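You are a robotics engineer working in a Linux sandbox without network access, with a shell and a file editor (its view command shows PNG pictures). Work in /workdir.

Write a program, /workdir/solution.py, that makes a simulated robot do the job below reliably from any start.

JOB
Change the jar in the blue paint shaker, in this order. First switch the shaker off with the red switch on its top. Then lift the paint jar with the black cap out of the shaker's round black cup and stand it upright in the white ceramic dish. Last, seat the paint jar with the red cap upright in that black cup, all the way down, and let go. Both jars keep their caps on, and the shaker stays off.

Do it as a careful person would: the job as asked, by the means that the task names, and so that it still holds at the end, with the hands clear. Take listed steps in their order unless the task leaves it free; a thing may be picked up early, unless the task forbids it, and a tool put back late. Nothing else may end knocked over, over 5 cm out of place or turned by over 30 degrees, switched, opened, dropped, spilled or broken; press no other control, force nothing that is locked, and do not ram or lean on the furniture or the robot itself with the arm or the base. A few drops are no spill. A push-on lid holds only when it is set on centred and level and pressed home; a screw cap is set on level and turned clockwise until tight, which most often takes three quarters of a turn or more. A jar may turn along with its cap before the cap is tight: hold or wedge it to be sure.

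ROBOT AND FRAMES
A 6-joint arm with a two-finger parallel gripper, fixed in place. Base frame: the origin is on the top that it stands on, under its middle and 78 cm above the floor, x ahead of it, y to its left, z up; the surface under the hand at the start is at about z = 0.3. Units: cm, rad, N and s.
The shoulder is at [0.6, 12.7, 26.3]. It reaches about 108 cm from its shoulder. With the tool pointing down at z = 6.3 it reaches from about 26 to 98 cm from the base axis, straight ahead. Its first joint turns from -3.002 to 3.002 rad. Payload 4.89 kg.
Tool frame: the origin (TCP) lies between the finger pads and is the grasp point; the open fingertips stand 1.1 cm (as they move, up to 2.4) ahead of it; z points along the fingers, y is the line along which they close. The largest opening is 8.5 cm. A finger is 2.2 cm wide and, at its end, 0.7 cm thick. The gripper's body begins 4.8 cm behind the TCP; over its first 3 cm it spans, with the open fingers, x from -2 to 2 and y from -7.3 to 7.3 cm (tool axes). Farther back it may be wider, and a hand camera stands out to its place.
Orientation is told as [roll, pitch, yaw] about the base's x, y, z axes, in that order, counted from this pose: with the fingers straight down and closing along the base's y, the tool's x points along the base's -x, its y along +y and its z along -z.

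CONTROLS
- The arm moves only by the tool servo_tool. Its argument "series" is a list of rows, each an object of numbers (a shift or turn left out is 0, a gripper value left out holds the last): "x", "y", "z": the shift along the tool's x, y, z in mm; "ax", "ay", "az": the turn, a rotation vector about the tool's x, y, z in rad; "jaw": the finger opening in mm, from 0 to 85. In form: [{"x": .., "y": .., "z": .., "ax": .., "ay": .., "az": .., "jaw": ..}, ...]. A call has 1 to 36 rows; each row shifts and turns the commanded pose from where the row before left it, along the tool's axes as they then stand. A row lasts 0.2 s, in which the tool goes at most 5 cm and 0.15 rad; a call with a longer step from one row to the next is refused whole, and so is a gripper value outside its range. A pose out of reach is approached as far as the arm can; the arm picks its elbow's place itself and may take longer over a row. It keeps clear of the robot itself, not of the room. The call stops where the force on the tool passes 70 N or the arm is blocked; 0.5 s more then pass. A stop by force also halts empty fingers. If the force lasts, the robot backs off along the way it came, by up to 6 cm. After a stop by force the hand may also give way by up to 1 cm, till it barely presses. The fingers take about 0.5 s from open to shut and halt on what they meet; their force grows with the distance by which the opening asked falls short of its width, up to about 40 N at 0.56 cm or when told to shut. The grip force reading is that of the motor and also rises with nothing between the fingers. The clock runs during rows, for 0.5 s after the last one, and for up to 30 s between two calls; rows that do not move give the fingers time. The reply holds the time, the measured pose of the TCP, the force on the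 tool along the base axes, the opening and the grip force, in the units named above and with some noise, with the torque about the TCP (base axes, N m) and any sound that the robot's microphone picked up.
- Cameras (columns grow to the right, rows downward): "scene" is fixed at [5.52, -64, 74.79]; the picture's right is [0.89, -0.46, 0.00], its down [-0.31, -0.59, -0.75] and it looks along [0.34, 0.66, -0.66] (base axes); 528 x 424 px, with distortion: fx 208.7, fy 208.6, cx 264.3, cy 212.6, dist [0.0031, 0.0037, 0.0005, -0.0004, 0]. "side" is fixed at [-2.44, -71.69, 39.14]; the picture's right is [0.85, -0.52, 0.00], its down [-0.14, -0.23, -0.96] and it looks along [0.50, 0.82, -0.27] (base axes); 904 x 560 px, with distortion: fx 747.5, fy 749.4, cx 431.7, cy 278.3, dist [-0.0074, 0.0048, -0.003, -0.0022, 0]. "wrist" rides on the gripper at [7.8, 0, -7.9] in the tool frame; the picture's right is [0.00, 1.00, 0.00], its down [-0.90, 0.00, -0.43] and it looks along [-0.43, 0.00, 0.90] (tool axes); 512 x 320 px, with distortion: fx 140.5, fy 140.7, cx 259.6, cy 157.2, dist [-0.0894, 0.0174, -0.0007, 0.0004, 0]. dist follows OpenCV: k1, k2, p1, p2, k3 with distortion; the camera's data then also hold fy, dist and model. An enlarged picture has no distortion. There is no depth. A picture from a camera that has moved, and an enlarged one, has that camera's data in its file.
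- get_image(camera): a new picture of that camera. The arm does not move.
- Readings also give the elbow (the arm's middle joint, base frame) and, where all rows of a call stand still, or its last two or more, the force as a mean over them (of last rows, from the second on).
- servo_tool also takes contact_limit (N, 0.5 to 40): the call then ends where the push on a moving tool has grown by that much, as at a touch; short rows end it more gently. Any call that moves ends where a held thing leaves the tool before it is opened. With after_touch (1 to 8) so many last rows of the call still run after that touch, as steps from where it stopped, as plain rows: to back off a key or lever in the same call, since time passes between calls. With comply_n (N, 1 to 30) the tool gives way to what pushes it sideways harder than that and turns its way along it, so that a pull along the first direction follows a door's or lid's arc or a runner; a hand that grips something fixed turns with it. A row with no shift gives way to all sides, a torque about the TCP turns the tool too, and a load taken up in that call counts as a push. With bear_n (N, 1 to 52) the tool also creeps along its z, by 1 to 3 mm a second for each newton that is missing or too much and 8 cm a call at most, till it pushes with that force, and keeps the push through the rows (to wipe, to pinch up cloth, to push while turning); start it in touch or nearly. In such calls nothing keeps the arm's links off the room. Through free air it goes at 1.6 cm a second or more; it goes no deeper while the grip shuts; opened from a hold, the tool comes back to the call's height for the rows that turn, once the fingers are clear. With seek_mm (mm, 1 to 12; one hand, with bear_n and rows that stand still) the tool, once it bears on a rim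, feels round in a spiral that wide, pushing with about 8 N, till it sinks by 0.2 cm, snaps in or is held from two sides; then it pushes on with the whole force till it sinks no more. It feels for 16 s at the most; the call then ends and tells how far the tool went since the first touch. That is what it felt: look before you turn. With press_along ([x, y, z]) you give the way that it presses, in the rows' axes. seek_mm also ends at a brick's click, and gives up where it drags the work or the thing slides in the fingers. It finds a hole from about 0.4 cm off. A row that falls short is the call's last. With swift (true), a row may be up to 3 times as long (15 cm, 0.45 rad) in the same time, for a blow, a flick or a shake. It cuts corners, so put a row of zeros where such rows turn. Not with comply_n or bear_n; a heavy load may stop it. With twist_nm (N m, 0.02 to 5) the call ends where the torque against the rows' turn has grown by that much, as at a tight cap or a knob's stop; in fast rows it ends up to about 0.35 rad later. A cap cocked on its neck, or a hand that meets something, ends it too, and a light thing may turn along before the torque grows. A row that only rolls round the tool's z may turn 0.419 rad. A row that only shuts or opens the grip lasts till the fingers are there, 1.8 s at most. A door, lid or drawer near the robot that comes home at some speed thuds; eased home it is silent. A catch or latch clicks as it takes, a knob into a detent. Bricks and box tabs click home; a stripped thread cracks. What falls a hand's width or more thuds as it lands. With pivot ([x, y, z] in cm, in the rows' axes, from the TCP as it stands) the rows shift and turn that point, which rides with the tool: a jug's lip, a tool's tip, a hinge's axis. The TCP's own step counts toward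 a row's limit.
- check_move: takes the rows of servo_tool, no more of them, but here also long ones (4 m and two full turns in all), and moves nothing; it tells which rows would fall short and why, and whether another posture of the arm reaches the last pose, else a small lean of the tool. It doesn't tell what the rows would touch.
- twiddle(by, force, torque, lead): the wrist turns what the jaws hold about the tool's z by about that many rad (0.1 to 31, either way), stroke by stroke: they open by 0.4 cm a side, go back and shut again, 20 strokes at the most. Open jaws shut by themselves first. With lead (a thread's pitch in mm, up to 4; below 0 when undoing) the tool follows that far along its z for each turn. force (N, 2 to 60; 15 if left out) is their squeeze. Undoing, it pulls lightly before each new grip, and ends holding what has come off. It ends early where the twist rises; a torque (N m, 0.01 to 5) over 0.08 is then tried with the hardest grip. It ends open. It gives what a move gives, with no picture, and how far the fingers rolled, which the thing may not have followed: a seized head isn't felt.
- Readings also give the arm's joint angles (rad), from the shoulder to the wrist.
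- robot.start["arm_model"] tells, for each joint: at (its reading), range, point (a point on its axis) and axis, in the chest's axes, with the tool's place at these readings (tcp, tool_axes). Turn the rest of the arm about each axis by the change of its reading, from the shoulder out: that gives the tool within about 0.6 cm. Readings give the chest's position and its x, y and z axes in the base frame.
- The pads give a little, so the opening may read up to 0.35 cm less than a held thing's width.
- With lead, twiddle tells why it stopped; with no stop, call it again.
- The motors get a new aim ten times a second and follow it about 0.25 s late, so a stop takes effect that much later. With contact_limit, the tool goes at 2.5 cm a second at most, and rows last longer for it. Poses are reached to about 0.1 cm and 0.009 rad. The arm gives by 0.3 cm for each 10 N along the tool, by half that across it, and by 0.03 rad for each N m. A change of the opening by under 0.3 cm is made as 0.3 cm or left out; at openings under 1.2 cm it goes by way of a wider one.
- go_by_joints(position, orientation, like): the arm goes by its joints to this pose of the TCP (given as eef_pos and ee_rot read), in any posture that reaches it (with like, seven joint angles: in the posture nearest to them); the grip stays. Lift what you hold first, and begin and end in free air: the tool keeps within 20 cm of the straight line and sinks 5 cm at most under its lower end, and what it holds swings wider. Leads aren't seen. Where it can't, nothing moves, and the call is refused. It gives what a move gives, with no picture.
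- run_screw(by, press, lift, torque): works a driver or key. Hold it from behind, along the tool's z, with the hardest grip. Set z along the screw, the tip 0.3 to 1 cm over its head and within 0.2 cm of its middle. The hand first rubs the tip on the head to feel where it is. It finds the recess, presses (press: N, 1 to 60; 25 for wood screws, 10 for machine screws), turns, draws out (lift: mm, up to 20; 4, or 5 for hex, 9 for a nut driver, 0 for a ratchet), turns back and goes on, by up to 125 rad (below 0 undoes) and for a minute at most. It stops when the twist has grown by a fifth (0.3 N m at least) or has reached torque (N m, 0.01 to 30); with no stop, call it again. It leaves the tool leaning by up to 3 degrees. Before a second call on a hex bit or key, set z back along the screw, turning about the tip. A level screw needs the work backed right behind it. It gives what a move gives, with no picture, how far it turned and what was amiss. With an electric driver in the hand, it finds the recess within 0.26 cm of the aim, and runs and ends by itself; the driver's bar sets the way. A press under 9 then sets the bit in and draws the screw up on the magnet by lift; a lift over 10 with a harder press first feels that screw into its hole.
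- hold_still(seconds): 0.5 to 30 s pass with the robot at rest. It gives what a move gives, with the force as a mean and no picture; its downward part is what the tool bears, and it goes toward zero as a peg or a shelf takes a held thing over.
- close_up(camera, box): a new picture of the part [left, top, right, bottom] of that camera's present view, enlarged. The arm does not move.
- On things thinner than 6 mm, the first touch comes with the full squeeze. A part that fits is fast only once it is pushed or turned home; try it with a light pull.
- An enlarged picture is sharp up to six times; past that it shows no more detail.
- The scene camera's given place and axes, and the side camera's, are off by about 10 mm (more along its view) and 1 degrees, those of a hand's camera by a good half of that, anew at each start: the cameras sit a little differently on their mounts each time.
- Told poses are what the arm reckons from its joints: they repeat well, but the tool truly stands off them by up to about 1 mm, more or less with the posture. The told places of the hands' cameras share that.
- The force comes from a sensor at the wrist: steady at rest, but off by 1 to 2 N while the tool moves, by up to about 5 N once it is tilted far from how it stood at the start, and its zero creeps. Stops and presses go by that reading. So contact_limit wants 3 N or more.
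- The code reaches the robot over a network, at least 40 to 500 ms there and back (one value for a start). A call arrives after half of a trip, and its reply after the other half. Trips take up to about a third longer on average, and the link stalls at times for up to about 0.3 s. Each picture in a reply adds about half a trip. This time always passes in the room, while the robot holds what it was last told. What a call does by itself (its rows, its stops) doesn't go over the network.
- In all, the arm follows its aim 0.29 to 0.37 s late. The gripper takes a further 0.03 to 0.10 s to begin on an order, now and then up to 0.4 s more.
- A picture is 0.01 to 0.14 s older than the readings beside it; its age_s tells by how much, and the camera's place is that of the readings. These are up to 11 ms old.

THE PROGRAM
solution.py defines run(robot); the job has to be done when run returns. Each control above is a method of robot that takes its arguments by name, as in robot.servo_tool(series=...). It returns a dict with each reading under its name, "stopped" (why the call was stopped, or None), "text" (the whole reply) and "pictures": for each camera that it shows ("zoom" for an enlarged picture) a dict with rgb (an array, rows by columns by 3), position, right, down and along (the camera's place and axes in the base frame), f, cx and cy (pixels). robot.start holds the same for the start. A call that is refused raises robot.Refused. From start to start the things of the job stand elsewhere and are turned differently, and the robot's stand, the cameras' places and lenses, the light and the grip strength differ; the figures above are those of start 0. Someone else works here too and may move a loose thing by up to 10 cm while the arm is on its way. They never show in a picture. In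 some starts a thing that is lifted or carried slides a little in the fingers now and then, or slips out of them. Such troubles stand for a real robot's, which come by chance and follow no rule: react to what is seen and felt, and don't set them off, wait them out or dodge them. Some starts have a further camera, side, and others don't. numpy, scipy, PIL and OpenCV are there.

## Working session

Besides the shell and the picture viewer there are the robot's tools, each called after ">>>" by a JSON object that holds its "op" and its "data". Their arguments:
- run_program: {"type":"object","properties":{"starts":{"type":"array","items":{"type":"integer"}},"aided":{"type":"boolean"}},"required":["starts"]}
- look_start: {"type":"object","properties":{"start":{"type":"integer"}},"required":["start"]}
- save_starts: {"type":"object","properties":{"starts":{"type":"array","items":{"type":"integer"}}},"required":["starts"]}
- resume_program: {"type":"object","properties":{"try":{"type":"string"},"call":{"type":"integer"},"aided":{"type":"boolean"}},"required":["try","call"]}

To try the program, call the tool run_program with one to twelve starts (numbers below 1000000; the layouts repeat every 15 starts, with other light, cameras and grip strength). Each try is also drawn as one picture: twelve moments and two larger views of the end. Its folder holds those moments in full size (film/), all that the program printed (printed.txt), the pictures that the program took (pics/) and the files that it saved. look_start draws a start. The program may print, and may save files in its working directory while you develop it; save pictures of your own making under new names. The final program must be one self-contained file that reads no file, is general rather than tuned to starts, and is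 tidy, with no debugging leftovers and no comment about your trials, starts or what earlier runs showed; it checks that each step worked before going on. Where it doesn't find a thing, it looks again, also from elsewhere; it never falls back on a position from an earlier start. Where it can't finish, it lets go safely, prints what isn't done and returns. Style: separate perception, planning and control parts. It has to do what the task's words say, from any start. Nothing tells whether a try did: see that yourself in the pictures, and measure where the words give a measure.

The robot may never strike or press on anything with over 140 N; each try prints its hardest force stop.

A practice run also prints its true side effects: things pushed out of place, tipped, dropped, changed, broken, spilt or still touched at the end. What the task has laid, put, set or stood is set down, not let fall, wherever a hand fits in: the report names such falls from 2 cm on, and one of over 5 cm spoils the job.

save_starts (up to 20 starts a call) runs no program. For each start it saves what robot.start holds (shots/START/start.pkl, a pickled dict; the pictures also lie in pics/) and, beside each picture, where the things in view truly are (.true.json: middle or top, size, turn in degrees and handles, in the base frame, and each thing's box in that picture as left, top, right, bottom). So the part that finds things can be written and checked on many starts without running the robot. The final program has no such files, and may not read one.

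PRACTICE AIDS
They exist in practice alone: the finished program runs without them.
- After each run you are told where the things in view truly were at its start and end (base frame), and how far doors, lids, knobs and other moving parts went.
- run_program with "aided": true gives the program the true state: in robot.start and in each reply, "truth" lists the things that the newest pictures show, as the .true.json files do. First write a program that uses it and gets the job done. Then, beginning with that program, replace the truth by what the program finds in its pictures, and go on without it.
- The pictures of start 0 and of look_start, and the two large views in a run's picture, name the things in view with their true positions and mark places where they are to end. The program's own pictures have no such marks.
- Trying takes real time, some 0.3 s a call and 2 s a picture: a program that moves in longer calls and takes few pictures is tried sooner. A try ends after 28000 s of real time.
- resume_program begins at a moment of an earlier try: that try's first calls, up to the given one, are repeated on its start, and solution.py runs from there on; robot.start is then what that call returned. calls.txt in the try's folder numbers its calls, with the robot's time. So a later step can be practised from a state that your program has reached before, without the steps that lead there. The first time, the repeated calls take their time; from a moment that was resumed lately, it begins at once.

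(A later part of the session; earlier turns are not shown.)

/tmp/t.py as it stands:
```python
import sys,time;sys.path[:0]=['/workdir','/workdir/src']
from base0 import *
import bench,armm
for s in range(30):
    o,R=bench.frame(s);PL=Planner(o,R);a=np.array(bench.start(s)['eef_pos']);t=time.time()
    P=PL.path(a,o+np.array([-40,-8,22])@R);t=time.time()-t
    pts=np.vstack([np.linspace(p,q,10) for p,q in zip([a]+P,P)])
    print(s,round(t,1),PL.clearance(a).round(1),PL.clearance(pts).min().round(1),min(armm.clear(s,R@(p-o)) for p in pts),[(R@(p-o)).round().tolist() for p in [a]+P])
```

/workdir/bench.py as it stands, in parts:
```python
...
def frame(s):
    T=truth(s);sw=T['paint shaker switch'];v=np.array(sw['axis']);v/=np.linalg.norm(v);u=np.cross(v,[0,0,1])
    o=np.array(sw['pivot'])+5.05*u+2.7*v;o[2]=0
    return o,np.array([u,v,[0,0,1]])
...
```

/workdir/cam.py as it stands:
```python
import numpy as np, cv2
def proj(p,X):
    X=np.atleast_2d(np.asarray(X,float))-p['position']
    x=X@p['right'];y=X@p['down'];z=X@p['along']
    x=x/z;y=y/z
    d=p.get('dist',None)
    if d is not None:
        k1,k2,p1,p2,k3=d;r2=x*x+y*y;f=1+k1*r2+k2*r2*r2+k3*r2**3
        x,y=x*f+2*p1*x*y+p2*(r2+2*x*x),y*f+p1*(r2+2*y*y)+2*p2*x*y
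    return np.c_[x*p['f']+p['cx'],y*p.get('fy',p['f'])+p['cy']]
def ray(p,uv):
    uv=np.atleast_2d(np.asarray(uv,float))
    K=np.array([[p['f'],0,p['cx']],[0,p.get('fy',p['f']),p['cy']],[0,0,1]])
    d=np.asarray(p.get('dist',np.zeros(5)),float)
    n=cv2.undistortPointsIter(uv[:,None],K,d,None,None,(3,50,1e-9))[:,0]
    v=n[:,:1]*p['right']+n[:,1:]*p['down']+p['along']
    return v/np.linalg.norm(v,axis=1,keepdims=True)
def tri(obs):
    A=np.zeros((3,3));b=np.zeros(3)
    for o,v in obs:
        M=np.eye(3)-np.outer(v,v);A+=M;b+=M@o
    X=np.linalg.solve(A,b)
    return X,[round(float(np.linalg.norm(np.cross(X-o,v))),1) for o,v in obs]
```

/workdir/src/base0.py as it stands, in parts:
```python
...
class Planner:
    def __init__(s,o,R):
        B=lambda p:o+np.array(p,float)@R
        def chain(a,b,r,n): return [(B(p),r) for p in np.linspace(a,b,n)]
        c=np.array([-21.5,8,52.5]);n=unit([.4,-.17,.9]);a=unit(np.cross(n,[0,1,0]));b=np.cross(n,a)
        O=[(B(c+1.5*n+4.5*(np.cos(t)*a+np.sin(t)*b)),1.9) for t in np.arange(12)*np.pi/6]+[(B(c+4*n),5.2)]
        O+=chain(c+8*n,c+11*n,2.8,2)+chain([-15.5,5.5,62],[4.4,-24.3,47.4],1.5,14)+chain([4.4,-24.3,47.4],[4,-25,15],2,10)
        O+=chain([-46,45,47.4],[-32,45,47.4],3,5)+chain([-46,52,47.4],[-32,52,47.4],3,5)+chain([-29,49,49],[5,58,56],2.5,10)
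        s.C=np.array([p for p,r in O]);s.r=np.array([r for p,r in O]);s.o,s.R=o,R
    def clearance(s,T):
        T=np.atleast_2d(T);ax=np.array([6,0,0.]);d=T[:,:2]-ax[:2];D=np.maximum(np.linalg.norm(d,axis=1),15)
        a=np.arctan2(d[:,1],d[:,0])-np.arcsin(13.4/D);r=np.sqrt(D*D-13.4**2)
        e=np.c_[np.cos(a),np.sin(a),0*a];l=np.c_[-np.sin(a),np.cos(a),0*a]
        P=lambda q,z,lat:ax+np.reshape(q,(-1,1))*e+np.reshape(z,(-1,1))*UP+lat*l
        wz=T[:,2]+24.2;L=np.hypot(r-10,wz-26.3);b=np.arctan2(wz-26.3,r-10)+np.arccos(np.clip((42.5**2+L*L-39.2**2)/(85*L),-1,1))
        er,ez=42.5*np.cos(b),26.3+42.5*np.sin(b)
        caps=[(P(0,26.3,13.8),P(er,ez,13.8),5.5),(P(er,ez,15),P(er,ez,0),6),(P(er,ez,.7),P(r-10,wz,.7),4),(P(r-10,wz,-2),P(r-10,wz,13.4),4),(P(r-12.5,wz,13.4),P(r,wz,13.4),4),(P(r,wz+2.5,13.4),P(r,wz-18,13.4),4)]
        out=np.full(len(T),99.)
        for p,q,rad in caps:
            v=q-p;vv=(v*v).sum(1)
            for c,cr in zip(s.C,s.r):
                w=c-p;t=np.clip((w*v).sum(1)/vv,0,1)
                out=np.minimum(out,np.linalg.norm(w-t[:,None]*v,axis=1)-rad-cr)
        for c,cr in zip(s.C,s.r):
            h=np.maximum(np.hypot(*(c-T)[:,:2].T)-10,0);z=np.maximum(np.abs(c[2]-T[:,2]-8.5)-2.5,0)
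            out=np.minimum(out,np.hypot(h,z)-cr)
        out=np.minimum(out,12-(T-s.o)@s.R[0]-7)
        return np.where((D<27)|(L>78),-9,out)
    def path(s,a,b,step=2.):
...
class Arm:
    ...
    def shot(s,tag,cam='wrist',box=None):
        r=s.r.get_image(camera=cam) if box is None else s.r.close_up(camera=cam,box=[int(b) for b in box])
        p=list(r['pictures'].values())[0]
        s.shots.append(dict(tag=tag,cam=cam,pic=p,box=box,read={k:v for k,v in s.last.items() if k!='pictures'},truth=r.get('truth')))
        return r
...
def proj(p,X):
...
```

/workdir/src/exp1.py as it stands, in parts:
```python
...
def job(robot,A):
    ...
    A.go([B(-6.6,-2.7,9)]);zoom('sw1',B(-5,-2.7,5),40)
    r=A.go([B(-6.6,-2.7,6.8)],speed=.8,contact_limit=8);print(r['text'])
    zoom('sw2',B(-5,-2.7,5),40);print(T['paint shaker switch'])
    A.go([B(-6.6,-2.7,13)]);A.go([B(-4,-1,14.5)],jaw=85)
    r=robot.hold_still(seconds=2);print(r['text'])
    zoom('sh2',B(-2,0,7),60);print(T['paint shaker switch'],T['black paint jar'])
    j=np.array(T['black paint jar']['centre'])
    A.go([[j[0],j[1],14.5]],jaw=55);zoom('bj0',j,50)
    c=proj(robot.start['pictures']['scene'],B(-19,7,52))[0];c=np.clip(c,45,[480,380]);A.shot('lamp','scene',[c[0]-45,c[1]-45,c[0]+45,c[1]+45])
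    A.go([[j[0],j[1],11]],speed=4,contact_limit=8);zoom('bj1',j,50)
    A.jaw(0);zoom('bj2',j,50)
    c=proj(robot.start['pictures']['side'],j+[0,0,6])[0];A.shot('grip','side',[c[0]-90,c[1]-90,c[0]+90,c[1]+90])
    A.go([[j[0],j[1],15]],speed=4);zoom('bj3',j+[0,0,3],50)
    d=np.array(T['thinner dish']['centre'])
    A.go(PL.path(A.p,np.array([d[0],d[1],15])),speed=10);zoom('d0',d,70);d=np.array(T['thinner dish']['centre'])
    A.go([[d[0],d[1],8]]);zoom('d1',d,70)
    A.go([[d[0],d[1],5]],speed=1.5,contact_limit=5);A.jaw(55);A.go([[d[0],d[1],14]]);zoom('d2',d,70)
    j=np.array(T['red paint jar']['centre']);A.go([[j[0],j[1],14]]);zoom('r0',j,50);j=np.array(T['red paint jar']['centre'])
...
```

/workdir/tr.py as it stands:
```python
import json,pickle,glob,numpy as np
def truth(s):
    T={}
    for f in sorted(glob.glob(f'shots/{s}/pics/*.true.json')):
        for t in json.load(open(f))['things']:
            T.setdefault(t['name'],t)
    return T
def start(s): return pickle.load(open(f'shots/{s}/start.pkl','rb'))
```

View /workdir/v/a.png

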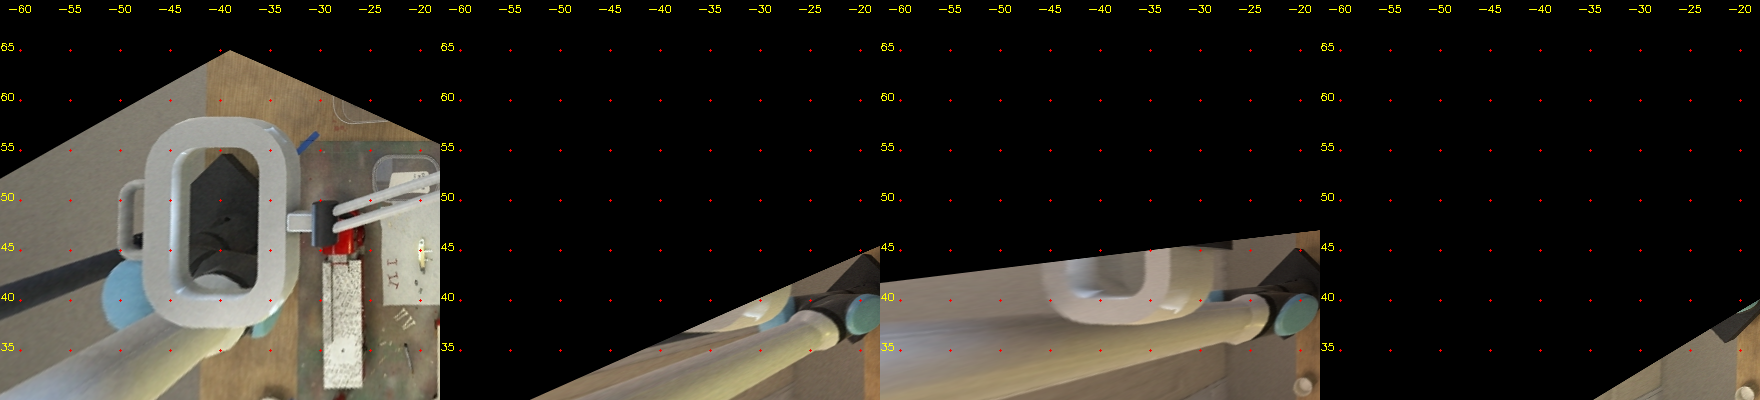

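```bash
cd /workdir/src; python3 - <<'E'
s=open('base0.py').read()
old=s[s.index("        O+=chain([-46,45"):s.index("        s.C=")]
new='''        ring=[(-45.7,54.5),(-45.7,43.1),(-44.7,40.8),(-42.4,39.8),(-37.2,39.8),(-34.9,40.8),(-33.9,43.1),(-33.9,54.5)]
        for p,q in zip(ring,ring[1:]): O+=chain([*p,47.4],[*q,47.4],1.6,int(np.hypot(*np.subtract(p,q))/2.5)+2)[:-1]
        O+=chain([-49.4,45.5,47.4],[-49.4,52,47.4],.7,4)+chain([-29.4,48.8,48.5],[1,59,55],2.5,10)
'''
s=s.replace(old,new)
old=s[s.index("        caps=["):s.index("        out=np.full")]
new='''        caps=[(P(0,26.3,13.8),P(er,ez,13.8),5),(P(er,ez,14.7),P(er,ez,2.7),5.5),(P(er,ez,.7),P(r-10,wz,.7),3.8),(P(r-10,wz,-1.3),P(r-10,wz,13.4),4),(P(r-11,wz,13.4),P(r+1,wz,13.4),4),(P(r,wz+2,13.4),P(r,wz-18,13.4),4)]
'''
s=s.replace(old,new)
open('base0.py','w').write(s)
E
cd ..; python3 /tmp/t.py; cat > /tmp/t2.py <<'E'
import sys,time;sys.path[:0]=['/workdir','/workdir/src']
from base0 import *
import bench
np.set_printoptions(linewidth=200,precision=1,suppress=True)
for s in (0,):
    o,R=bench.frame(s);PL=Planner(o,R)
    for z in (6,15,22,30):
        print('z',z,'v=',np.arange(30,-36,-5))
        for u in range(0,-80,-8): print(u,PL.clearance(o+np.array([[u,v,z] for v in range(30,-36,-5)])@R))
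E
python3 /tmp/t2.py
```

```text
0 0.7 [4.2] 1.0 (4.1, 'w1', 'shade') [[-15.0, 27.0, 37.0], [-29.0, 24.0, 33.0], [-35.0, 18.0, 29.0], [-40.0, -8.0, 22.0]]
1 0.2 [1.2] 1.2 (0.8, 'w3', 'shade') [[-30.0, 1.0, 36.0], [-38.0, -8.0, 24.0], [-40.0, -8.0, 22.0]]
2 0.2 [15.1] 14.2 (14.3, 'w3', 'shade') [[-29.0, -20.0, 33.0], [-40.0, -8.0, 22.0]]
3 0.4 [6.3] 0.9 (5.1, 'w3', 'shade') [[-36.0, 19.0, 33.0], [-37.0, -5.0, 23.0], [-40.0, -8.0, 22.0]]
4 0.5 [4.7] 2.9 (14.2, 'w2', 'shade') [[-60.0, -13.0, 33.0], [-59.0, -18.0, 29.0], [-50.0, -18.0, 23.0], [-40.0, -8.0, 22.0]]
5 1.0 [3.2] 0.9 (4.9, 'w3', 'shade') [[-20.0, 40.0, 31.0], [-20.0, 31.0, 33.0], [-34.0, 20.0, 31.0], [-40.0, -8.0, 22.0]]
6 0.4 [6.2] 2.9 (14.2, 'w2', 'shade') [[-57.0, -20.0, 40.0], [-51.0, -22.0, 30.0], [-40.0, -8.0, 22.0]]
7 1.0 [-0.6] -0.6 (1.2, 'w3', 'shade') [[-15.0, 18.0, 40.0], [-18.0, 20.0, 36.0], [-22.0, 25.0, 34.0], [-28.0, 25.0, 32.0], [-34.0, 19.0, 26.0], [-40.0, -8.0, 22.0]]
8 0.1 [0.7] 0.7 (14.1, 'w2', 'shade') [[-46.0, -1.0, 30.0], [-40.0, -8.0, 22.0]]
9 0.8 [2.6] 0.9 (2.2, 'w3', 'shade') [[-32.0, 14.0, 36.0], [-33.0, 16.0, 36.0], [-35.0, 17.0, 34.0], [-37.0, -6.0, 22.0], [-40.0, -8.0, 22.0]]
10 0.2 [4.4] 4.4 (8.2, 'w3', 'shade') [[-37.0, -1.0, 39.0], [-40.0, -8.0, 22.0]]
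11 0.4 [1.8] 1.0 (1.3, 'w3', 'shade') [[-32.0, 10.0, 38.0], [-34.0, 9.0, 36.0], [-37.0, -5.0, 24.0], [-40.0, -8.0, 22.0]]
12 0.7 [2.3] 0.9 (3.1, 'w3', 'shade') [[-26.0, 20.0, 39.0], [-27.0, 22.0, 37.0], [-33.0, 22.0, 33.0], [-40.0, -8.0, 22.0]]
13 0.9 [4.8] 0.9 (4.7, 'w3', 'shade') [[-22.0, 32.0, 32.0], [-23.0, 28.0, 32.0], [-33.0, 21.0, 30.0], [-40.0, -8.0, 22.0]]
14 0.2 [12.3] 12.3 (14.4, 'w3', 'shade') [[-44.0, -3.0, 36.0], [-40.0, -8.0, 22.0]]
15 0.3 [8.2] 2.9 (14.2, 'w2', 'shade') [[-54.0, -24.0, 32.0], [-40.0, -8.0, 22.0]]
16 0.9 [-0.8] -0.8 (-0.5, 'w2', 'shade') [[-20.0, -2.0, 38.0], [-23.0, -13.0, 38.0], [-28.0, -27.0, 30.0], [-38.0, -23.0, 22.0], [-40.0, -8.0, 22.0]]
17 0.4 [2.1] 2.1 (7.3, 'w3', 'rod') [[-13.0, -20.0, 39.0], [-37.0, -10.0, 25.0], [-40.0, -8.0, 22.0]]
18 0.3 [1.6] 1.6 (14.2, 'w2', 'shade') [[-47.0, -6.0, 36.0], [-47.0, -14.0, 28.0], [-45.0, -13.0, 24.0], [-40.0, -8.0, 22.0]]
19 0.4 [7.2] 2.9 (14.2, 'w2', 'shade') [[-59.0, -18.0, 31.0], [-52.0, -20.0, 25.0], [-40.0, -8.0, 22.0]]
20 0.8 [2.2] 2.2 (14.2, 'w2', 'shade') [[-57.0, -9.0, 40.0], [-57.0, -18.0, 36.0], [-53.0, -22.0, 30.0], [-46.0, -18.0, 22.0], [-40.0, -8.0, 22.0]]
21 0.3 [0.] 0.0 (11.4, 'w3', 'shade') [[-42.0, 2.0, 38.0], [-41.0, -7.0, 26.0], [-40.0, -8.0, 22.0]]
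22 0.9 [2.7] 2.7 (2.0, 'w1', 'shade') [[-16.0, 30.0, 32.0], [-18.0, 30.0, 32.0], [-34.0, 17.0, 24.0], [-40.0, -8.0, 22.0]]
23 1.1 [6.1] 0.9 (4.7, 'w3', 'shade') [[-19.0, 33.0, 32.0], [-23.0, 26.0, 32.0], [-33.0, 21.0, 32.0], [-40.0, -8.0, 22.0]]
24 0.4 [1.9] 1.9 (14.0, 'w1', 'shade') [[-43.0, -6.0, 36.0], [-42.0, -10.0, 24.0], [-40.0, -8.0, 22.0]]
25 0.2 [2.9] 2.9 (5.6, 'w3', 'shade') [[-30.0, -6.0, 38.0], [-40.0, -8.0, 22.0]]
26 0.5 [7.1] 0.9 (5.2, 'w3', 'shade') [[-24.0, 25.0, 32.0], [-34.0, 21.0, 30.0], [-40.0, -8.0, 22.0]]
27 0.3 [-1.1] -1.1 (-0.2, 'w3', 'shade') [[-29.0, 2.0, 41.0], [-38.0, -9.0, 25.0], [-40.0, -8.0, 22.0]]
28 0.1 [0.9] 0.9 (13.4, 'w2', 'shade') [[-44.0, -2.0, 31.0], [-40.0, -8.0, 22.0]]
29 0.3 [7.3] 7.3 (11.8, 'w3', 'shade') [[-23.0, -16.0, 40.0], [-40.0, -8.0, 22.0]]
z 6 v= [ 30  25  20  15  10   5   0  -5 -10 -15 -20 -25 -30 -35]
0 [-6.4 -6.  -4.9 -3.4 -1.7  0.1  1.9  3.7  3.5 -1.2 -2.  -2.2 -9.  -9. ]
-8 [-3.8 -3.9 -3.9 -2.9 -1.5 -0.1  1.4  3.1  4.8  3.6  1.   0.   1.  -9. ]
-16 [-2.  -1.7 -1.9 -1.7 -0.8  0.4  1.8  3.3  4.8  6.4  5.7  4.8  4.9  6.6]
-24 [-0.7 -0.4 -0.2 -0.3  0.2  1.2  2.6  4.   5.4  6.9  8.3  7.6  7.1  7.7]
-32 [ 0.5  0.5  1.   0.9  1.4  2.4  3.6  5.   6.3  7.7  9.1 10.4 10.2 10.4]
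-40 [-9.  -9.   1.8  1.9  2.7  3.8  5.   6.3  7.6  8.9 10.1 11.3 12.5 13.5]
-48 [-9.  -9.  -9.  -9.   4.5  5.8  7.   8.2  9.3 10.5 11.5 12.6 13.5 14.4]
-56 [-9.  -9.  -9.  -9.  -9.   8.7  9.6 10.6 11.5 12.4 13.2 14.1 14.8 15.6]
-64 [-9.  -9.  -9.  -9.  -9.  12.4 12.8 13.3 13.9 14.5 15.1 15.7 16.3 16.8]
-72 [-9.  -9.  -9.  -9.  -9.  16.3 16.2 16.3 16.5 16.8 17.1 17.5 17.8 18.1]
z 15 v= [ 30  25  20  15  10   5   0  -5 -10 -15 -20 -25 -30 -35]
0 [-3.3 -3.7 -4.  -3.7 -2.7 -1.4  0.   1.8  3.3 -1.4 -2.  -2.  -9.  -9. ]
-8 [-1.6 -1.5 -1.1 -1.6 -1.7 -1.1  0.1  1.5  3.   3.6  1.   0.1  1.1 -9. ]
-16 [ 1.   0.2 -0.1  0.3  0.  -0.1  0.5  1.7  3.1  4.6  6.3  7.   5.5  5.5]
-24 [3.7 2.3 1.2 0.9 1.4 1.1 1.3 2.1 3.4 4.9 6.5 8.1 8.8 7.8]
-32 [ 3.9  4.2  2.4  1.4  1.5  1.9  2.   2.8  4.   5.5  7.   8.6 10.1 11. ]
-40 [-9.  -9.   3.1  1.2  1.2  2.2  2.5  3.5  4.8  6.3  7.8  9.3 10.8 12.2]
-48 [-9.  -9.  -9.  -9.  -0.   1.8  2.9  4.4  6.   7.5  9.  10.5 11.8 13.1]
-56 [-9.  -9.  -9.  -9.  -9.   1.2  3.6  5.7  7.5  9.1 10.6 11.9 13.1 14.2]
-64 [-9.  -9.  -9.  -9.  -9.   2.1  5.6  7.9  9.7 11.2 12.5 13.6 14.7 15.6]
-72 [-9.  -9.  -9.  -9.  -9.   6.4  9.1 11.  12.4 13.6 14.7 15.6 16.4 17.1]
z 22 v= [ 30  25  20  15  10   5   0  -5 -10 -15 -20 -25 -30 -35]
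0 [-2.6 -2.2 -2.3 -2.8 -2.7 -1.9 -1.7 -0.1  1.  -2.  -3.5 -9.  -9.  -9. ]
-8 [ 0.3 -0.3 -0.6 -0.3 -0.6 -0.9 -0.4  0.7  1.3  1.6  1.   0.2  1.3 -9. ]
-16 [ 3.5  2.3  1.2  0.6 -1.4 -1.9  0.2  1.   2.1  3.6  5.3  7.1  6.6  5.4]
-24 [ 0.9  4.6  3.1  1.8  0.1 -0.   0.7  1.6  2.5  3.8  5.4  7.   8.8  8.5]
-32 [-0.7  2.9  4.7  2.7  1.4  1.4  2.1  2.1  2.9  4.2  5.7  7.4  9.1 10.7]
-40 [-9.  -9.   5.4  2.8  1.   0.8  2.1  2.4  3.4  4.8  6.4  8.   9.7 11.2]
-48 [-9.  -9.  -9.  -9.  -1.  -0.4  1.6  2.6  4.   5.7  7.4  9.  10.6 12.1]
-56 [-9.  -9.  -9.  -9.  -9.  -1.4  0.9  3.   5.1  7.   8.8 10.4 11.9 13.3]
-64 [-9.  -9.  -9.  -9.  -9.  -2.4  1.5  4.5  6.9  8.9 10.6 12.1 13.5 14.7]
-72 [-9.  -9.  -9.  -9.  -9.   1.6  4.8  7.4  9.6 11.3 12.8 14.1 15.3 16.3]
z 30 v= [ 30  25  20  15  10   5   0  -5 -10 -15 -20 -25 -30 -35]
0 [-1.5 -1.7 -3.1 -5.9 -8.4 -5.4 -2.9 -1.7 -2.8 -5.2 -9.  -9.  -9.  -9. ]
-8 [ 0.7 -2.6 -4.7 -5.3 -6.7 -7.1 -5.1 -4.5 -3.1 -0.3  1.1  0.3 -9.  -9. ]
-16 [ 4.9  3.2  2.  -1.6 -5.1 -7.1 -6.3 -5.4 -1.   2.9  4.6  6.4  7.3 -9. ]
-24 [ 3.7  6.6  1.8 -2.8 -5.6 -5.5 -2.9 -0.4  2.   3.   4.5  6.2  8.1  9.1]
-32 [ 2.7  5.2  5.7  2.5  0.8  1.1  1.5  2.1  2.3  3.3  4.7  6.4  8.2 10.1]
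-40 [-9.  -9.   6.6  4.   1.8  0.5  0.9  2.1  2.6  3.7  5.2  7.   8.7 10.5]
-48 [-9.  -9.  -9.  -9.  -0.5 -1.3  0.   1.7  2.8  4.3  6.   7.8  9.6 11.3]
-56 [-9.  -9.  -9.  -9.  -9.  -3.8 -0.4  1.3  3.3  5.3  7.2  9.1 10.8 12.4]
-64 [-9.  -9.  -9.  -9.  -9.  -4.4 -0.9  2.1  4.7  6.9  8.9 10.7 12.4 13.8]
-72 [-9.  -9.  -9.  -9.  -9.  -1.   2.   4.8  7.2  9.3 11.2 12.8 14.2 15.5]
```

```bash
cd /workdir/src; python3 - <<'E'
s=open('exp1.py').read()
s=s.replace("""    c=proj(robot.start['pictures']['scene'],B(-19,7,52))[0];c=np.clip(c,45,[480,380]);A.shot('lamp','scene',[c[0]-45,c[1]-45,c[0]+45,c[1]+45])
""","""    A.shot('gap','scene');A.shot('gap','side')
""")
open('exp1.py','w').write(s)
E
cat base0.py exp1.py > ../solution.py
```

```text
(no output)
```

>>> {"op": "run_program", "data": {"starts": [4], "aided": true}}

```text
start 4: the program ran to its end; ended at 83 s after 76 calls; force stops 0; side effects: none; picture: runs/003_start4/film.png
truly, at the start (base frame, cm): paint shaker switch middle [74.0, 17.9, 5.1], turned to 14.0 degrees (shut -14.0, open 14.0); black paint jar middle [75.5, 23.1, 7.8], turned -132.0 degrees; thinner dish middle [43.0, -31.0, 1.2], turned 99.0 degrees; red paint jar middle [53.7, -15.6, 2.5], turned -45.0 degrees; shaker well top [75.5, 23.1, 5.6], turned -130.0 degrees; red paint jar cap middle [53.7, -15.6, 4.5], turned -45.0 degrees; wax tin middle [59.0, -30.1, 0.8], turned -45.0 degrees; rear left wheel middle [41.2, -4.7, 2.5], turned to -0.0 degrees (shut 0.0, open 360.0); cocktail stick middle [54.7, -2.2, 0.4], turned -45.0 degrees; mixing cup middle [73.5, -28.3, 2.1], turned -45.0 degrees
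truly, at the end (base frame, cm): paint shaker switch middle [74.0, 17.9, 5.1], turned to -14.0 degrees (shut -14.0, open 14.0); black paint jar middle [43.0, -31.0, 2.6], turned 151.0 degrees; thinner dish middle [43.0, -31.0, 1.2], turned 99.0 degrees; red paint jar middle [75.4, 23.6, 7.8], turned -45.0 degrees; shaker well top [75.4, 23.5, 5.6], turned 153.0 degrees; red paint jar cap middle [75.4, 23.6, 9.8], turned -45.0 degrees; shaker cup middle [75.4, 23.5, 6.1], turned to 46997.8 degrees (shut 0.0, open 360.0); paint shaker middle [74.5, 22.2, 2.4], turned -45.0 degrees; boom middle [65.7, 10.7, 4.9], turned to 0.0 degrees (shut 0.0, open 45.0); model ladder middle [70.2, 14.4, 0.5], turned -44.0 degrees; boom extension middle [62.6, 13.8, 5.0], slid to 0.0 (shut 0.0, open 15.0); bench lamp plug middle [90.0, 22.1, 15.0], turned -45.0 degrees; model ladder middle [69.0, 12.4, 0.5], turned -43.0 degrees; paint shaker plug middle [73.1, 39.1, 15.0], turned -45.0 degrees; bench lamp cord middle [89.6, 18.9, 3.6]; wooden block middle [58.7, 17.7, 2.3], turned -45.0 degrees
truly, parts that move: paint shaker switch turns from -14 (shut) to 14 (open) degrees: 14 at the start, -14 to 14 on the way, -14 at the end; rear left wheel turns from 0 (shut) to 360 (open) degrees: -0 at the start, -0 to -0 on the way, -0 at the end; boom turns from 0 (shut) to 45 (open) degrees: 0 at the start, 0 to 0 on the way, 0 at the end; boom extension slides from 0 (shut) to 150 (open) mm: 0 at the start, 0 to 0 on the way, 0 at the end; shaker cup turns from 0 (shut) to 360 (open) degrees: 32912.2 at the start, 32912.2 to 46998 on the way, 46997.8 at the end
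 t 32.8 [75.31, 23.33, 11.03] [0.001, -0.002, 0.787] F [0.5, 0.0, 1.3] op 3.2 24.8 None [] []
go t 35.4 [75.3, 23.35, 14.9] [0.001, -0.002, 0.787] F [0.5, -0.4, -0.5] op 3.2 25.5 None [] []
    err [ 0.   -0.05 -0.1 ]
go t 44.4 [48.2, -28.07, 14.94] [0.002, -0.003, 0.787] F [0.4, -0.4, -0.2] op 3.2 25.2 None [] []
go t 45.8 [43.0, -30.85, 15.0] [0.002, -0.002, 0.787] F [0.3, -0.6, -0.2] op 3.2 24.7 None [] []
    err [0.   0.15 0.  ]
go t 47.8 [42.99, -31.02, 7.95] [0.002, -0.002, 0.787] F [0.0, -0.6, -0.3] op 3.2 24.8 None [] []
    err [-0.01 -0.02 -0.05]
go t 50.9 [42.97, -31.02, 5.83] [0.0, -0.002, 0.787] F [0.1, -0.4, 1.9] op 3.2 25.1 stopped in row 11: the force on the tool changed by as much as was asked; the commanded pose now lies on the row's line, as far along as the tool got [] []
    err [-0.03 -0.02  0.83]
jaw t 52.4 [42.97, -31.02, 5.83] [0.0, -0.002, 0.787] F [0.0, -0.1, 0.6] op 5.53 0.0 None [] []
go t 54.0 [43.04, -30.99, 14.01] [0.0, -0.002, 0.787] F [0.2, -0.3, 0.2] op 5.53 0.2 None [] []
    err [0.04 0.01 0.01]
go t 56.9 [53.72, -15.57, 13.97] [0.0, -0.002, 0.787] F [0.2, -0.7, 0.3] op 5.53 0.0 None [] []
    err [ 0.02  0.03 -0.03]
go t 58.3 [53.63, -15.65, 8.99] [0.002, -0.002, 0.787] F [0.1, -0.7, 0.4] op 5.53 0.1 None [] []
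    err [-0.07 -0.05 -0.01]
go t 60.9 [53.72, -15.61, 5.7] [0.002, -0.002, 0.787] F [0.2, -0.3, 0.5] op 5.53 0.1 None [] []
    err [ 0.02 -0.01  0.  ]
jaw t 62.3 [53.72, -15.6, 5.73] [0.0, -0.002, 0.787] F [0.1, -0.1, 1.4] op 3.24 24.7 None [] []
go t 65.3 [53.74, -15.58, 15.0] [0.0, -0.002, 0.787] F [0.4, -0.4, -0.4] op 3.24 24.5 None [] []
    err [0.04 0.02 0.  ]
go t 73.9 [75.46, 23.45, 15.09] [0.0, -0.002, 0.787] F [0.5, -0.6, -0.1] op 3.24 24.5 None [] []
    err [ 0.06 -0.05  0.09]
go t 75.1 [75.41, 23.43, 14.2] [0.002, -0.002, 0.787] F [0.3, -0.5, -0.3] op 3.24 24.9 None [] []
    err [ 0.01 -0.07  0.  ]
go t 79.0 [75.4, 23.5, 11.04] [0.002, -0.002, 0.787] F [-0.1, -0.4, 0.7] op 3.24 24.2 stopped in row 14: the force on the tool changed by as much as was asked; the commanded pose now lies on the row's line, as far along as the tool got [] []
    err [0.   0.   1.04]
jaw t 80.8 [75.4, 23.5, 11.03] [0.002, -0.002, 0.787] F [0.1, -0.5, 0.2] op 5.56 0.0 None [] []
go t 81.9 [75.42, 23.49, 14.43] [0.002, -0.002, 0.787] F [0.3, 0.0, 0.0] op 5.56 0.1 None [] []
    err [ 0.02 -0.01 -0.07]
go t 83.0 [73.62, 19.86, 14.55] [0.002, -0.005, 0.787] F [0.3, -0.1, 0.5] op 8.52 0.0 None [] []
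    err [0.08 0.02 0.05]
```

```bash
cd /workdir; ls runs/003_start4 runs/003_start4/pics | head -30; head -c 9000 runs/003_start4/printed.txt
```

```text
runs/003_start4:
calls.txt
film
film.png
pics
printed.txt
shots.pkl
solution.py

runs/003_start4/pics:
000_scene.json
000_scene.png
000_side.json
000_side.png
000_wrist.json
000_wrist.png
004_wrist.json
004_wrist.png
005_zoom.json
005_zoom.png
008_wrist.json
008_wrist.png
009_zoom.json
009_zoom.png
012_wrist.json
012_wrist.png
013_zoom.json
013_zoom.png
016_wrist.json
016_wrist.png
['paint shaker switch', 'black paint jar', 'thinner dish', 'red paint jar', 'shaker well', 'red paint jar cap', 'wax tin', 'rear left wheel', 'cocktail stick', 'mixing cup']
[[ 46.7 -30.4  29.4]
 [ 52.7 -24.4  23.5]
 [ 53.  -10.6  22. ]] [4.74502567 6.85126715 6.55106304 2.94401412]
go t 3.8 [53.01, -10.59, 22.01] [-0.002, 0.0, 0.0] F [0.4, -0.8, 0.0] op 8.52 0.0 None [] []
    err [-0.02 -0.03  0.01]
time: 3.8
eef_pos: [53.01, -10.59, 22.01]
ee_rot: [-0.002, 0.0, 0.0]
wrist_force: [0.4, -0.8, 0.0]
ft_torque: [0.1, 0.06, -0.01]
opening: 8.52
grasp_force: 0.0
joint angles: [-0.503, 0.098, 0.0, 2.082, 2.18, 1.571, -0.503]
elbow: [9.9, -1.41, 68.6]
joints allow a turn about the tool's z of: [3.491, -2.443]
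chest position: [-0.01, 0.0, 26.29]
chest axes: [[1.0, 0.0001, 0.0], [-0.0001, 1.0, 0.0], [0.0, 0.0, 1.0]]
go t 6.3 [53.02, -10.6, 21.99] [0.002, -0.002, 0.789] F [0.1, -0.5, 0.2] op 8.52 0.1 None [] []
    err [-0.01 -0.04 -0.01]
go t 12.6 [73.71, 19.8, 14.56] [0.0, 0.0, 0.787] F [0.0, -0.7, 0.2] op 8.52 0.1 None [] []
    err [ 0.17 -0.04  0.06]
2.57 times; it has an f, cx and cy of its own {'position': array([68.36, 14.39, 22.59]), 'right': array([-7.084e-01,  7.058e-01,  7.000e-04]), 'down': array([0.637 , 0.6388, 0.4316]), 'along': array([ 0.3043,  0.3062, -0.9021]), 'f': 360.5, 'cx': 232.9, 'cy': 121.7, 'age_s': 0.043} (320, 512, 3)
time: 14.5
eef_pos: [73.71, 19.78, 14.55]
ee_rot: [0.001, 0.0, 0.787]
wrist_force: [0.4, -0.7, 0.1]
mean force: [0.29, -0.71, 0.19]
ft_torque: [0.09, 0.06, -0.01]
opening: 8.52
grasp_force: 0.0
joint angles: [0.093, 0.663, 0.0, 1.475, 2.136, 1.569, -0.695]
elbow: [32.01, 3.11, 59.81]
chest position: [-0.01, 0.0, 26.29]
chest axes: [[1.0, 0.0, 0.0], [0.0, 1.0, 0.0], [0.0, 0.0, 1.0]]
go t 16.1 [72.85, 16.8, 12.96] [0.001, -0.002, 0.787] F [0.5, -0.2, 0.5] op 0.0 20.1 None [] []
    err [-0.05 -0.   -0.04]
go t 17.6 [72.89, 16.81, 9.04] [0.001, -0.002, 0.787] F [-0.1, -0.2, 0.2] op 0.0 20.8 None [] []
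    err [-0.01  0.01  0.04]
go t 21.2 [72.95, 16.8, 7.76] [0.001, -0.002, 0.787] F [0.1, -0.6, 0.9] op 0.0 14.7 stopped in row 14: the force on the tool changed by as much as was asked; the commanded pose now lies on the row's line, as far along as the tool got [] ['heard: click']
    err [ 0.05 -0.    0.96]
time: 21.2
eef_pos: [72.95, 16.8, 7.76]
ee_rot: [0.001, -0.002, 0.787]
wrist_force: [0.1, -0.6, 0.9]
ft_torque: [0.1, 0.04, 0.0]
opening: 0.0
grasp_force: 14.7
joint angles: [0.049, 0.731, 0.0, 1.566, 2.297, 1.569, -0.738]
elbow: [34.31, 2.08, 58.03]
joints allow a turn about the tool's z of: [3.665, -2.269]
chest position: [-0.01, 0.0, 26.29]
chest axes: [[1.0, 0.0, 0.0], [0.0, 1.0, 0.0], [0.0, 0.0, 1.0]]
heard: click
stopped in row 14: the force on the tool changed by as much as was asked; the commanded pose now lies on the row's line, as far along as the tool got
{'name': 'paint shaker switch', 'centre': [74.0, 17.9, 5.1], 'handles': [[74.0, 17.8, 5.4]], 'moves': 'turns', 'axis': [-0.71, 0.71, 0.0], 'pivot': [74.0, 17.9, 5.0], 'now': -14.0, 'shut_open': [-14.0, 14.0]}
go t 22.6 [72.93, 16.8, 12.99] [0.001, -0.002, 0.787] F [0.3, 0.0, -0.3] op 0.0 20.0 None [] []
    err [ 0.03 -0.   -0.01]
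go t 23.7 [73.53, 19.89, 14.44] [0.001, 0.0, 0.787] F [0.1, -0.4, 0.2] op 8.52 0.0 None [] []
    err [-0.01  0.05 -0.06]
time: 26.3
eef_pos: [73.51, 19.85, 14.45]
ee_rot: [0.001, -0.002, 0.787]
wrist_force: [0.3, -0.4, 0.2]
mean force: [0.25, -0.52, 0.22]
ft_torque: [0.08, 0.07, -0.03]
opening: 8.52
grasp_force: 0.0
joint angles: [0.094, 0.661, 0.0, 1.482, 2.143, 1.567, -0.695]
elbow: [31.91, 3.11, 59.91]
chest position: [-0.01, 0.0, 26.29]
chest axes: [[1.0, 0.0, 0.0], [0.0, 1.0, 0.0], [0.0, 0.0, 1.0]]
{'name': 'paint shaker switch', 'centre': [74.0, 17.9, 5.1], 'handles': [[74.0, 17.8, 5.4]], 'moves': 'turns', 'axis': [-0.71, 0.71, 0.0], 'pivot': [74.0, 17.9, 5.0], 'now': -14.0, 'shut_open': [-14.0, 14.0]} {'name': 'black paint jar', 'centre': [75.3, 23.4, 7.8], 'size': [3.5, 3.5, 4.4], 'yaw': 151.0, 'tilt': 0, 'foot_top_z': [5.6, 10.0]}
go t 27.7 [75.26, 23.41, 14.54] [0.001, 0.0, 0.787] F [0.1, -0.5, 0.7] op 5.53 0.0 None [] []
    err [-0.04  0.01  0.04]
go t 30.8 [75.3, 23.33, 10.99] [0.001, -0.002, 0.787] F [0.4, -0.2, 0.5] op 5.53 0.1 None [] []
    err [ 0.   -0.07 -0.01]
jaw t 32.8 [75.31, 23.33, 11.03] [0.001, -0.002, 0.787] F [0.5, 0.0, 1.3] op 3.2 24.8 None [] []
go t 35.4 [75.3, 23.35, 14.9] [0.001, -0.002, 0.787] F [0.5, -0.4, -0.5] op 3.2 25.5 None [] []
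    err [ 0.   -0.05 -0.1 ]
go t 44.4 [48.2, -28.07, 14.94] [0.002, -0.003, 0.787] F [0.4, -0.4, -0.2] op 3.2 25.2 None [] []
go t 45.8 [43.0, -30.85, 15.0] [0.002, -0.002, 0.787] F [0.3, -0.6, -0.2] op 3.2 24.7 None [] []
    err [0.   0.15 0.  ]
go t 47.8 [42.99, -31.02, 7.95] [0.002, -0.002, 0.787] F [0.0, -0.6, -0.3] op 3.2 24.8 None [] []
    err [-0.01 -0.02 -0.05]
go t 50.9 [42.97, -31.02, 5.83] [0.0, -0.002, 0.787] F [0.1, -0.4, 1.9] op 3.2 25.1 stopped in row 11: the force on the tool changed by as much as was asked; the commanded pose now lies on the row's line, as far along as the tool got [] []
    err [-0.03 -0.02  0.83]
jaw t 52.4 [42.97, -31.02, 5.83] [0.0, -0.002, 0.787] F [0.0, -0.1, 0.6] op 5.53 0.0 None [] []
go t 54.0 [43.04, -30.99, 14.01] [0.0, -0.002, 0.787] F [0.2, -0.3, 0.2] op 5.53 0.2 None [] []
    err [0.04 0.01 0.01]
go t 56.9 [53.72, -15.57, 13.97] [0.0, -0.002, 0.787] F [0.2, -0.7, 0.3] op 5.53 0.0 None [] []
    err [ 0.02  0.03 -0.03]
go t 58.3 [53.63, -15.65, 8.99] [0.002, -0.002, 0.787] F [0.1, -0.7, 0.4] op 5.53 0.1 None [] []
    err [-0.07 -0.05 -0.01]
go t 60.9 [53.72, -15.61, 5.7] [0.002, -0.002, 0.787] F [0.2, -0.3, 0.5] op 5.53 0.1 None [] []
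    err [ 0.02 -0.01  0.  ]
jaw t 62.3 [53.72, -15.6, 5.73] [0.0, -0.002, 0.787] F [0.1, -0.1, 1.4] op 3.24 24.7 None [] []
go t 65.3 [53.74, -15.58, 15.0] [0.0, -0.002, 0.787] F [0.4, -0.4, -0.4] op 3.24 24.5 None [] []
    err [0.04 0.02 0.  ]
go t 73.9 [75.46, 23.45, 15.09] [0.0, -0.002, 0.787] F [0.5, -0.6, -0.1] op 3.24 24.5 None [] []
    err [ 0.06 -0.05  0.09]
go t 75.1 [75.41, 23.43, 14.2] [0.002, -0.002, 0.787] F [0.3, -0.5, -0.3] op 3.24 24.9 None [] []
    err [ 0.01 -0.07  0.  ]
go t 79.0 [75.4, 23.5, 11.04] [0.002, -0.002, 0.787] F [-0.1, -0.4, 0.7] op 3.24 24.2 stopped in row 14: the force on the tool changed by as much as was asked; the commanded pose now lies on the row's line, as far along as the tool got [] []
    err [0.   0.   1.04]
jaw t 80.8 [75.4, 23.5, 11.03] [0.002, -0.002, 0.787] F [0.1, -0.5, 0.2] op 5.56 0.0 None [] []
go t 81.9 [75.42, 23.49, 14.43] [0.002, -0.002, 0.787] F [0.3, 0.0, 0.0] op 5.56 0.1 None [] []
    err [ 0.02 -0.01 -0.07]
go t 83.0 [73.62, 19.86, 14.55] [0.002, -0.005, 0.787] F [0.3, -0.1, 0.5] op 8.52 0.0 None [] []
    err [0.08 0.02 0.05]
```

View /workdir/runs/003_start4/film.png

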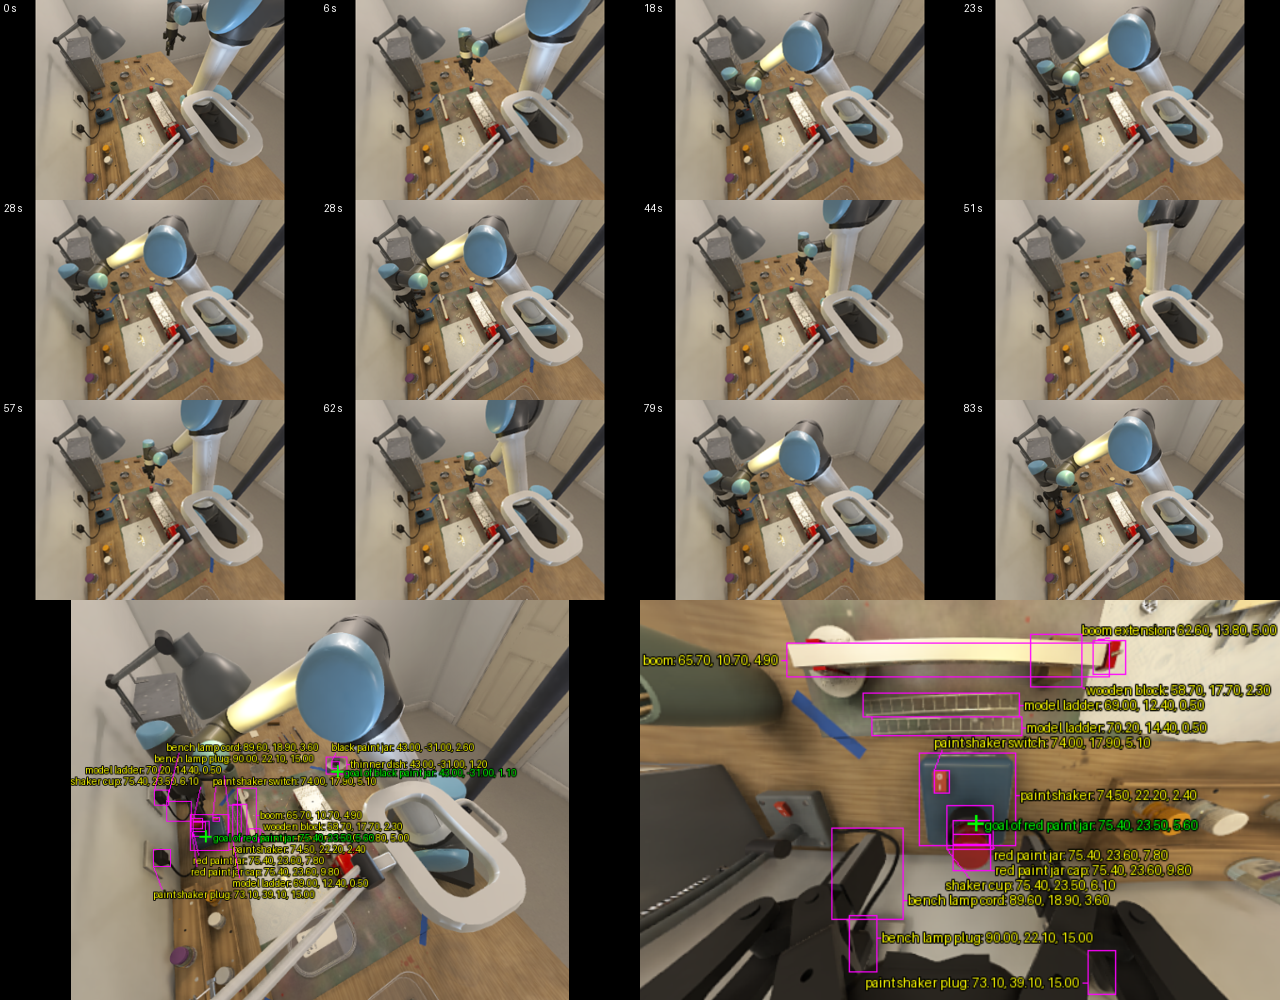

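```bash
cd /workdir; cat > show.py <<'E'
import pickle,sys,cv2,numpy as np
def load(run): return pickle.load(open(f'runs/{run}/shots.pkl','rb'))
def mosaic(ims,n,out='v/a.png'):
    h=max(i.shape[0] for i in ims);w=max(i.shape[1] for i in ims)
    ims=[cv2.copyMakeBorder(i,0,h-i.shape[0],0,w-i.shape[1],0) for i in ims]
    while len(ims)%n: ims.append(ims[0]*0)
    cv2.imwrite(out,np.vstack([np.hstack(ims[j:j+n]) for j in range(0,len(ims),n)]))
def lab(rgb,t):
    im=np.ascontiguousarray(rgb[:,:,::-1]);cv2.putText(im,str(t),(5,18),0,.55,(0,255,255),1,cv2.LINE_AA);return im
E
python3 -c "
from show import *
S=load('003_start4')
print([(s['tag'],s['pic']['rgb'].shape) for s in S])
mosaic([lab(s['pic']['rgb'],s['tag']) for s in S if s['tag'].endswith('z')][:16],4)
mosaic([lab(s['pic']['rgb'],s['tag']) for s in S if s['tag'] in('gap','grip')],3,'v/b.png')
"
```

```text
[('survey', (320, 512, 3)), ('surveyz', (320, 512, 3)), ('sh1', (320, 512, 3)), ('sh1z', (320, 512, 3)), ('sw0', (320, 512, 3)), ('sw0z', (320, 512, 3)), ('sw1', (320, 512, 3)), ('sw1z', (320, 512, 3)), ('sw2', (320, 512, 3)), ('sw2z', (320, 512, 3)), ('sh2', (320, 512, 3)), ('sh2z', (320, 512, 3)), ('bj0', (320, 512, 3)), ('bj0z', (320, 512, 3)), ('gap', (424, 528, 3)), ('gap', (560, 904, 3)), ('bj1', (320, 512, 3)), ('bj1z', (320, 512, 3)), ('bj2', (320, 512, 3)), ('bj2z', (320, 512, 3)), ('grip', (564, 904, 3)), ('bj3', (320, 512, 3)), ('bj3z', (320, 512, 3)), ('d0', (320, 512, 3)), ('d0z', (320, 512, 3)), ('d1', (320, 512, 3)), ('d1z', (320, 512, 3)), ('d2', (320, 512, 3)), ('d2z', (320, 512, 3)), ('r0', (320, 512, 3)), ('r0z', (320, 512, 3)), ('r1', (320, 512, 3)), ('r1z', (320, 512, 3)), ('r2', (320, 512, 3)), ('r2z', (320, 512, 3)), ('r3', (320, 512, 3)), ('r3z', (320, 512, 3)), ('w0', (320, 512, 3)),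 ('w0z', (320, 512, 3)), ('w1', (320, 512, 3)), ('w1z', (320, 512, 3)), ('w2', (320, 512, 3)), ('w2z', (320, 512, 3)), ('end', (320, 512, 3)), ('endz', (320, 512, 3))]
```

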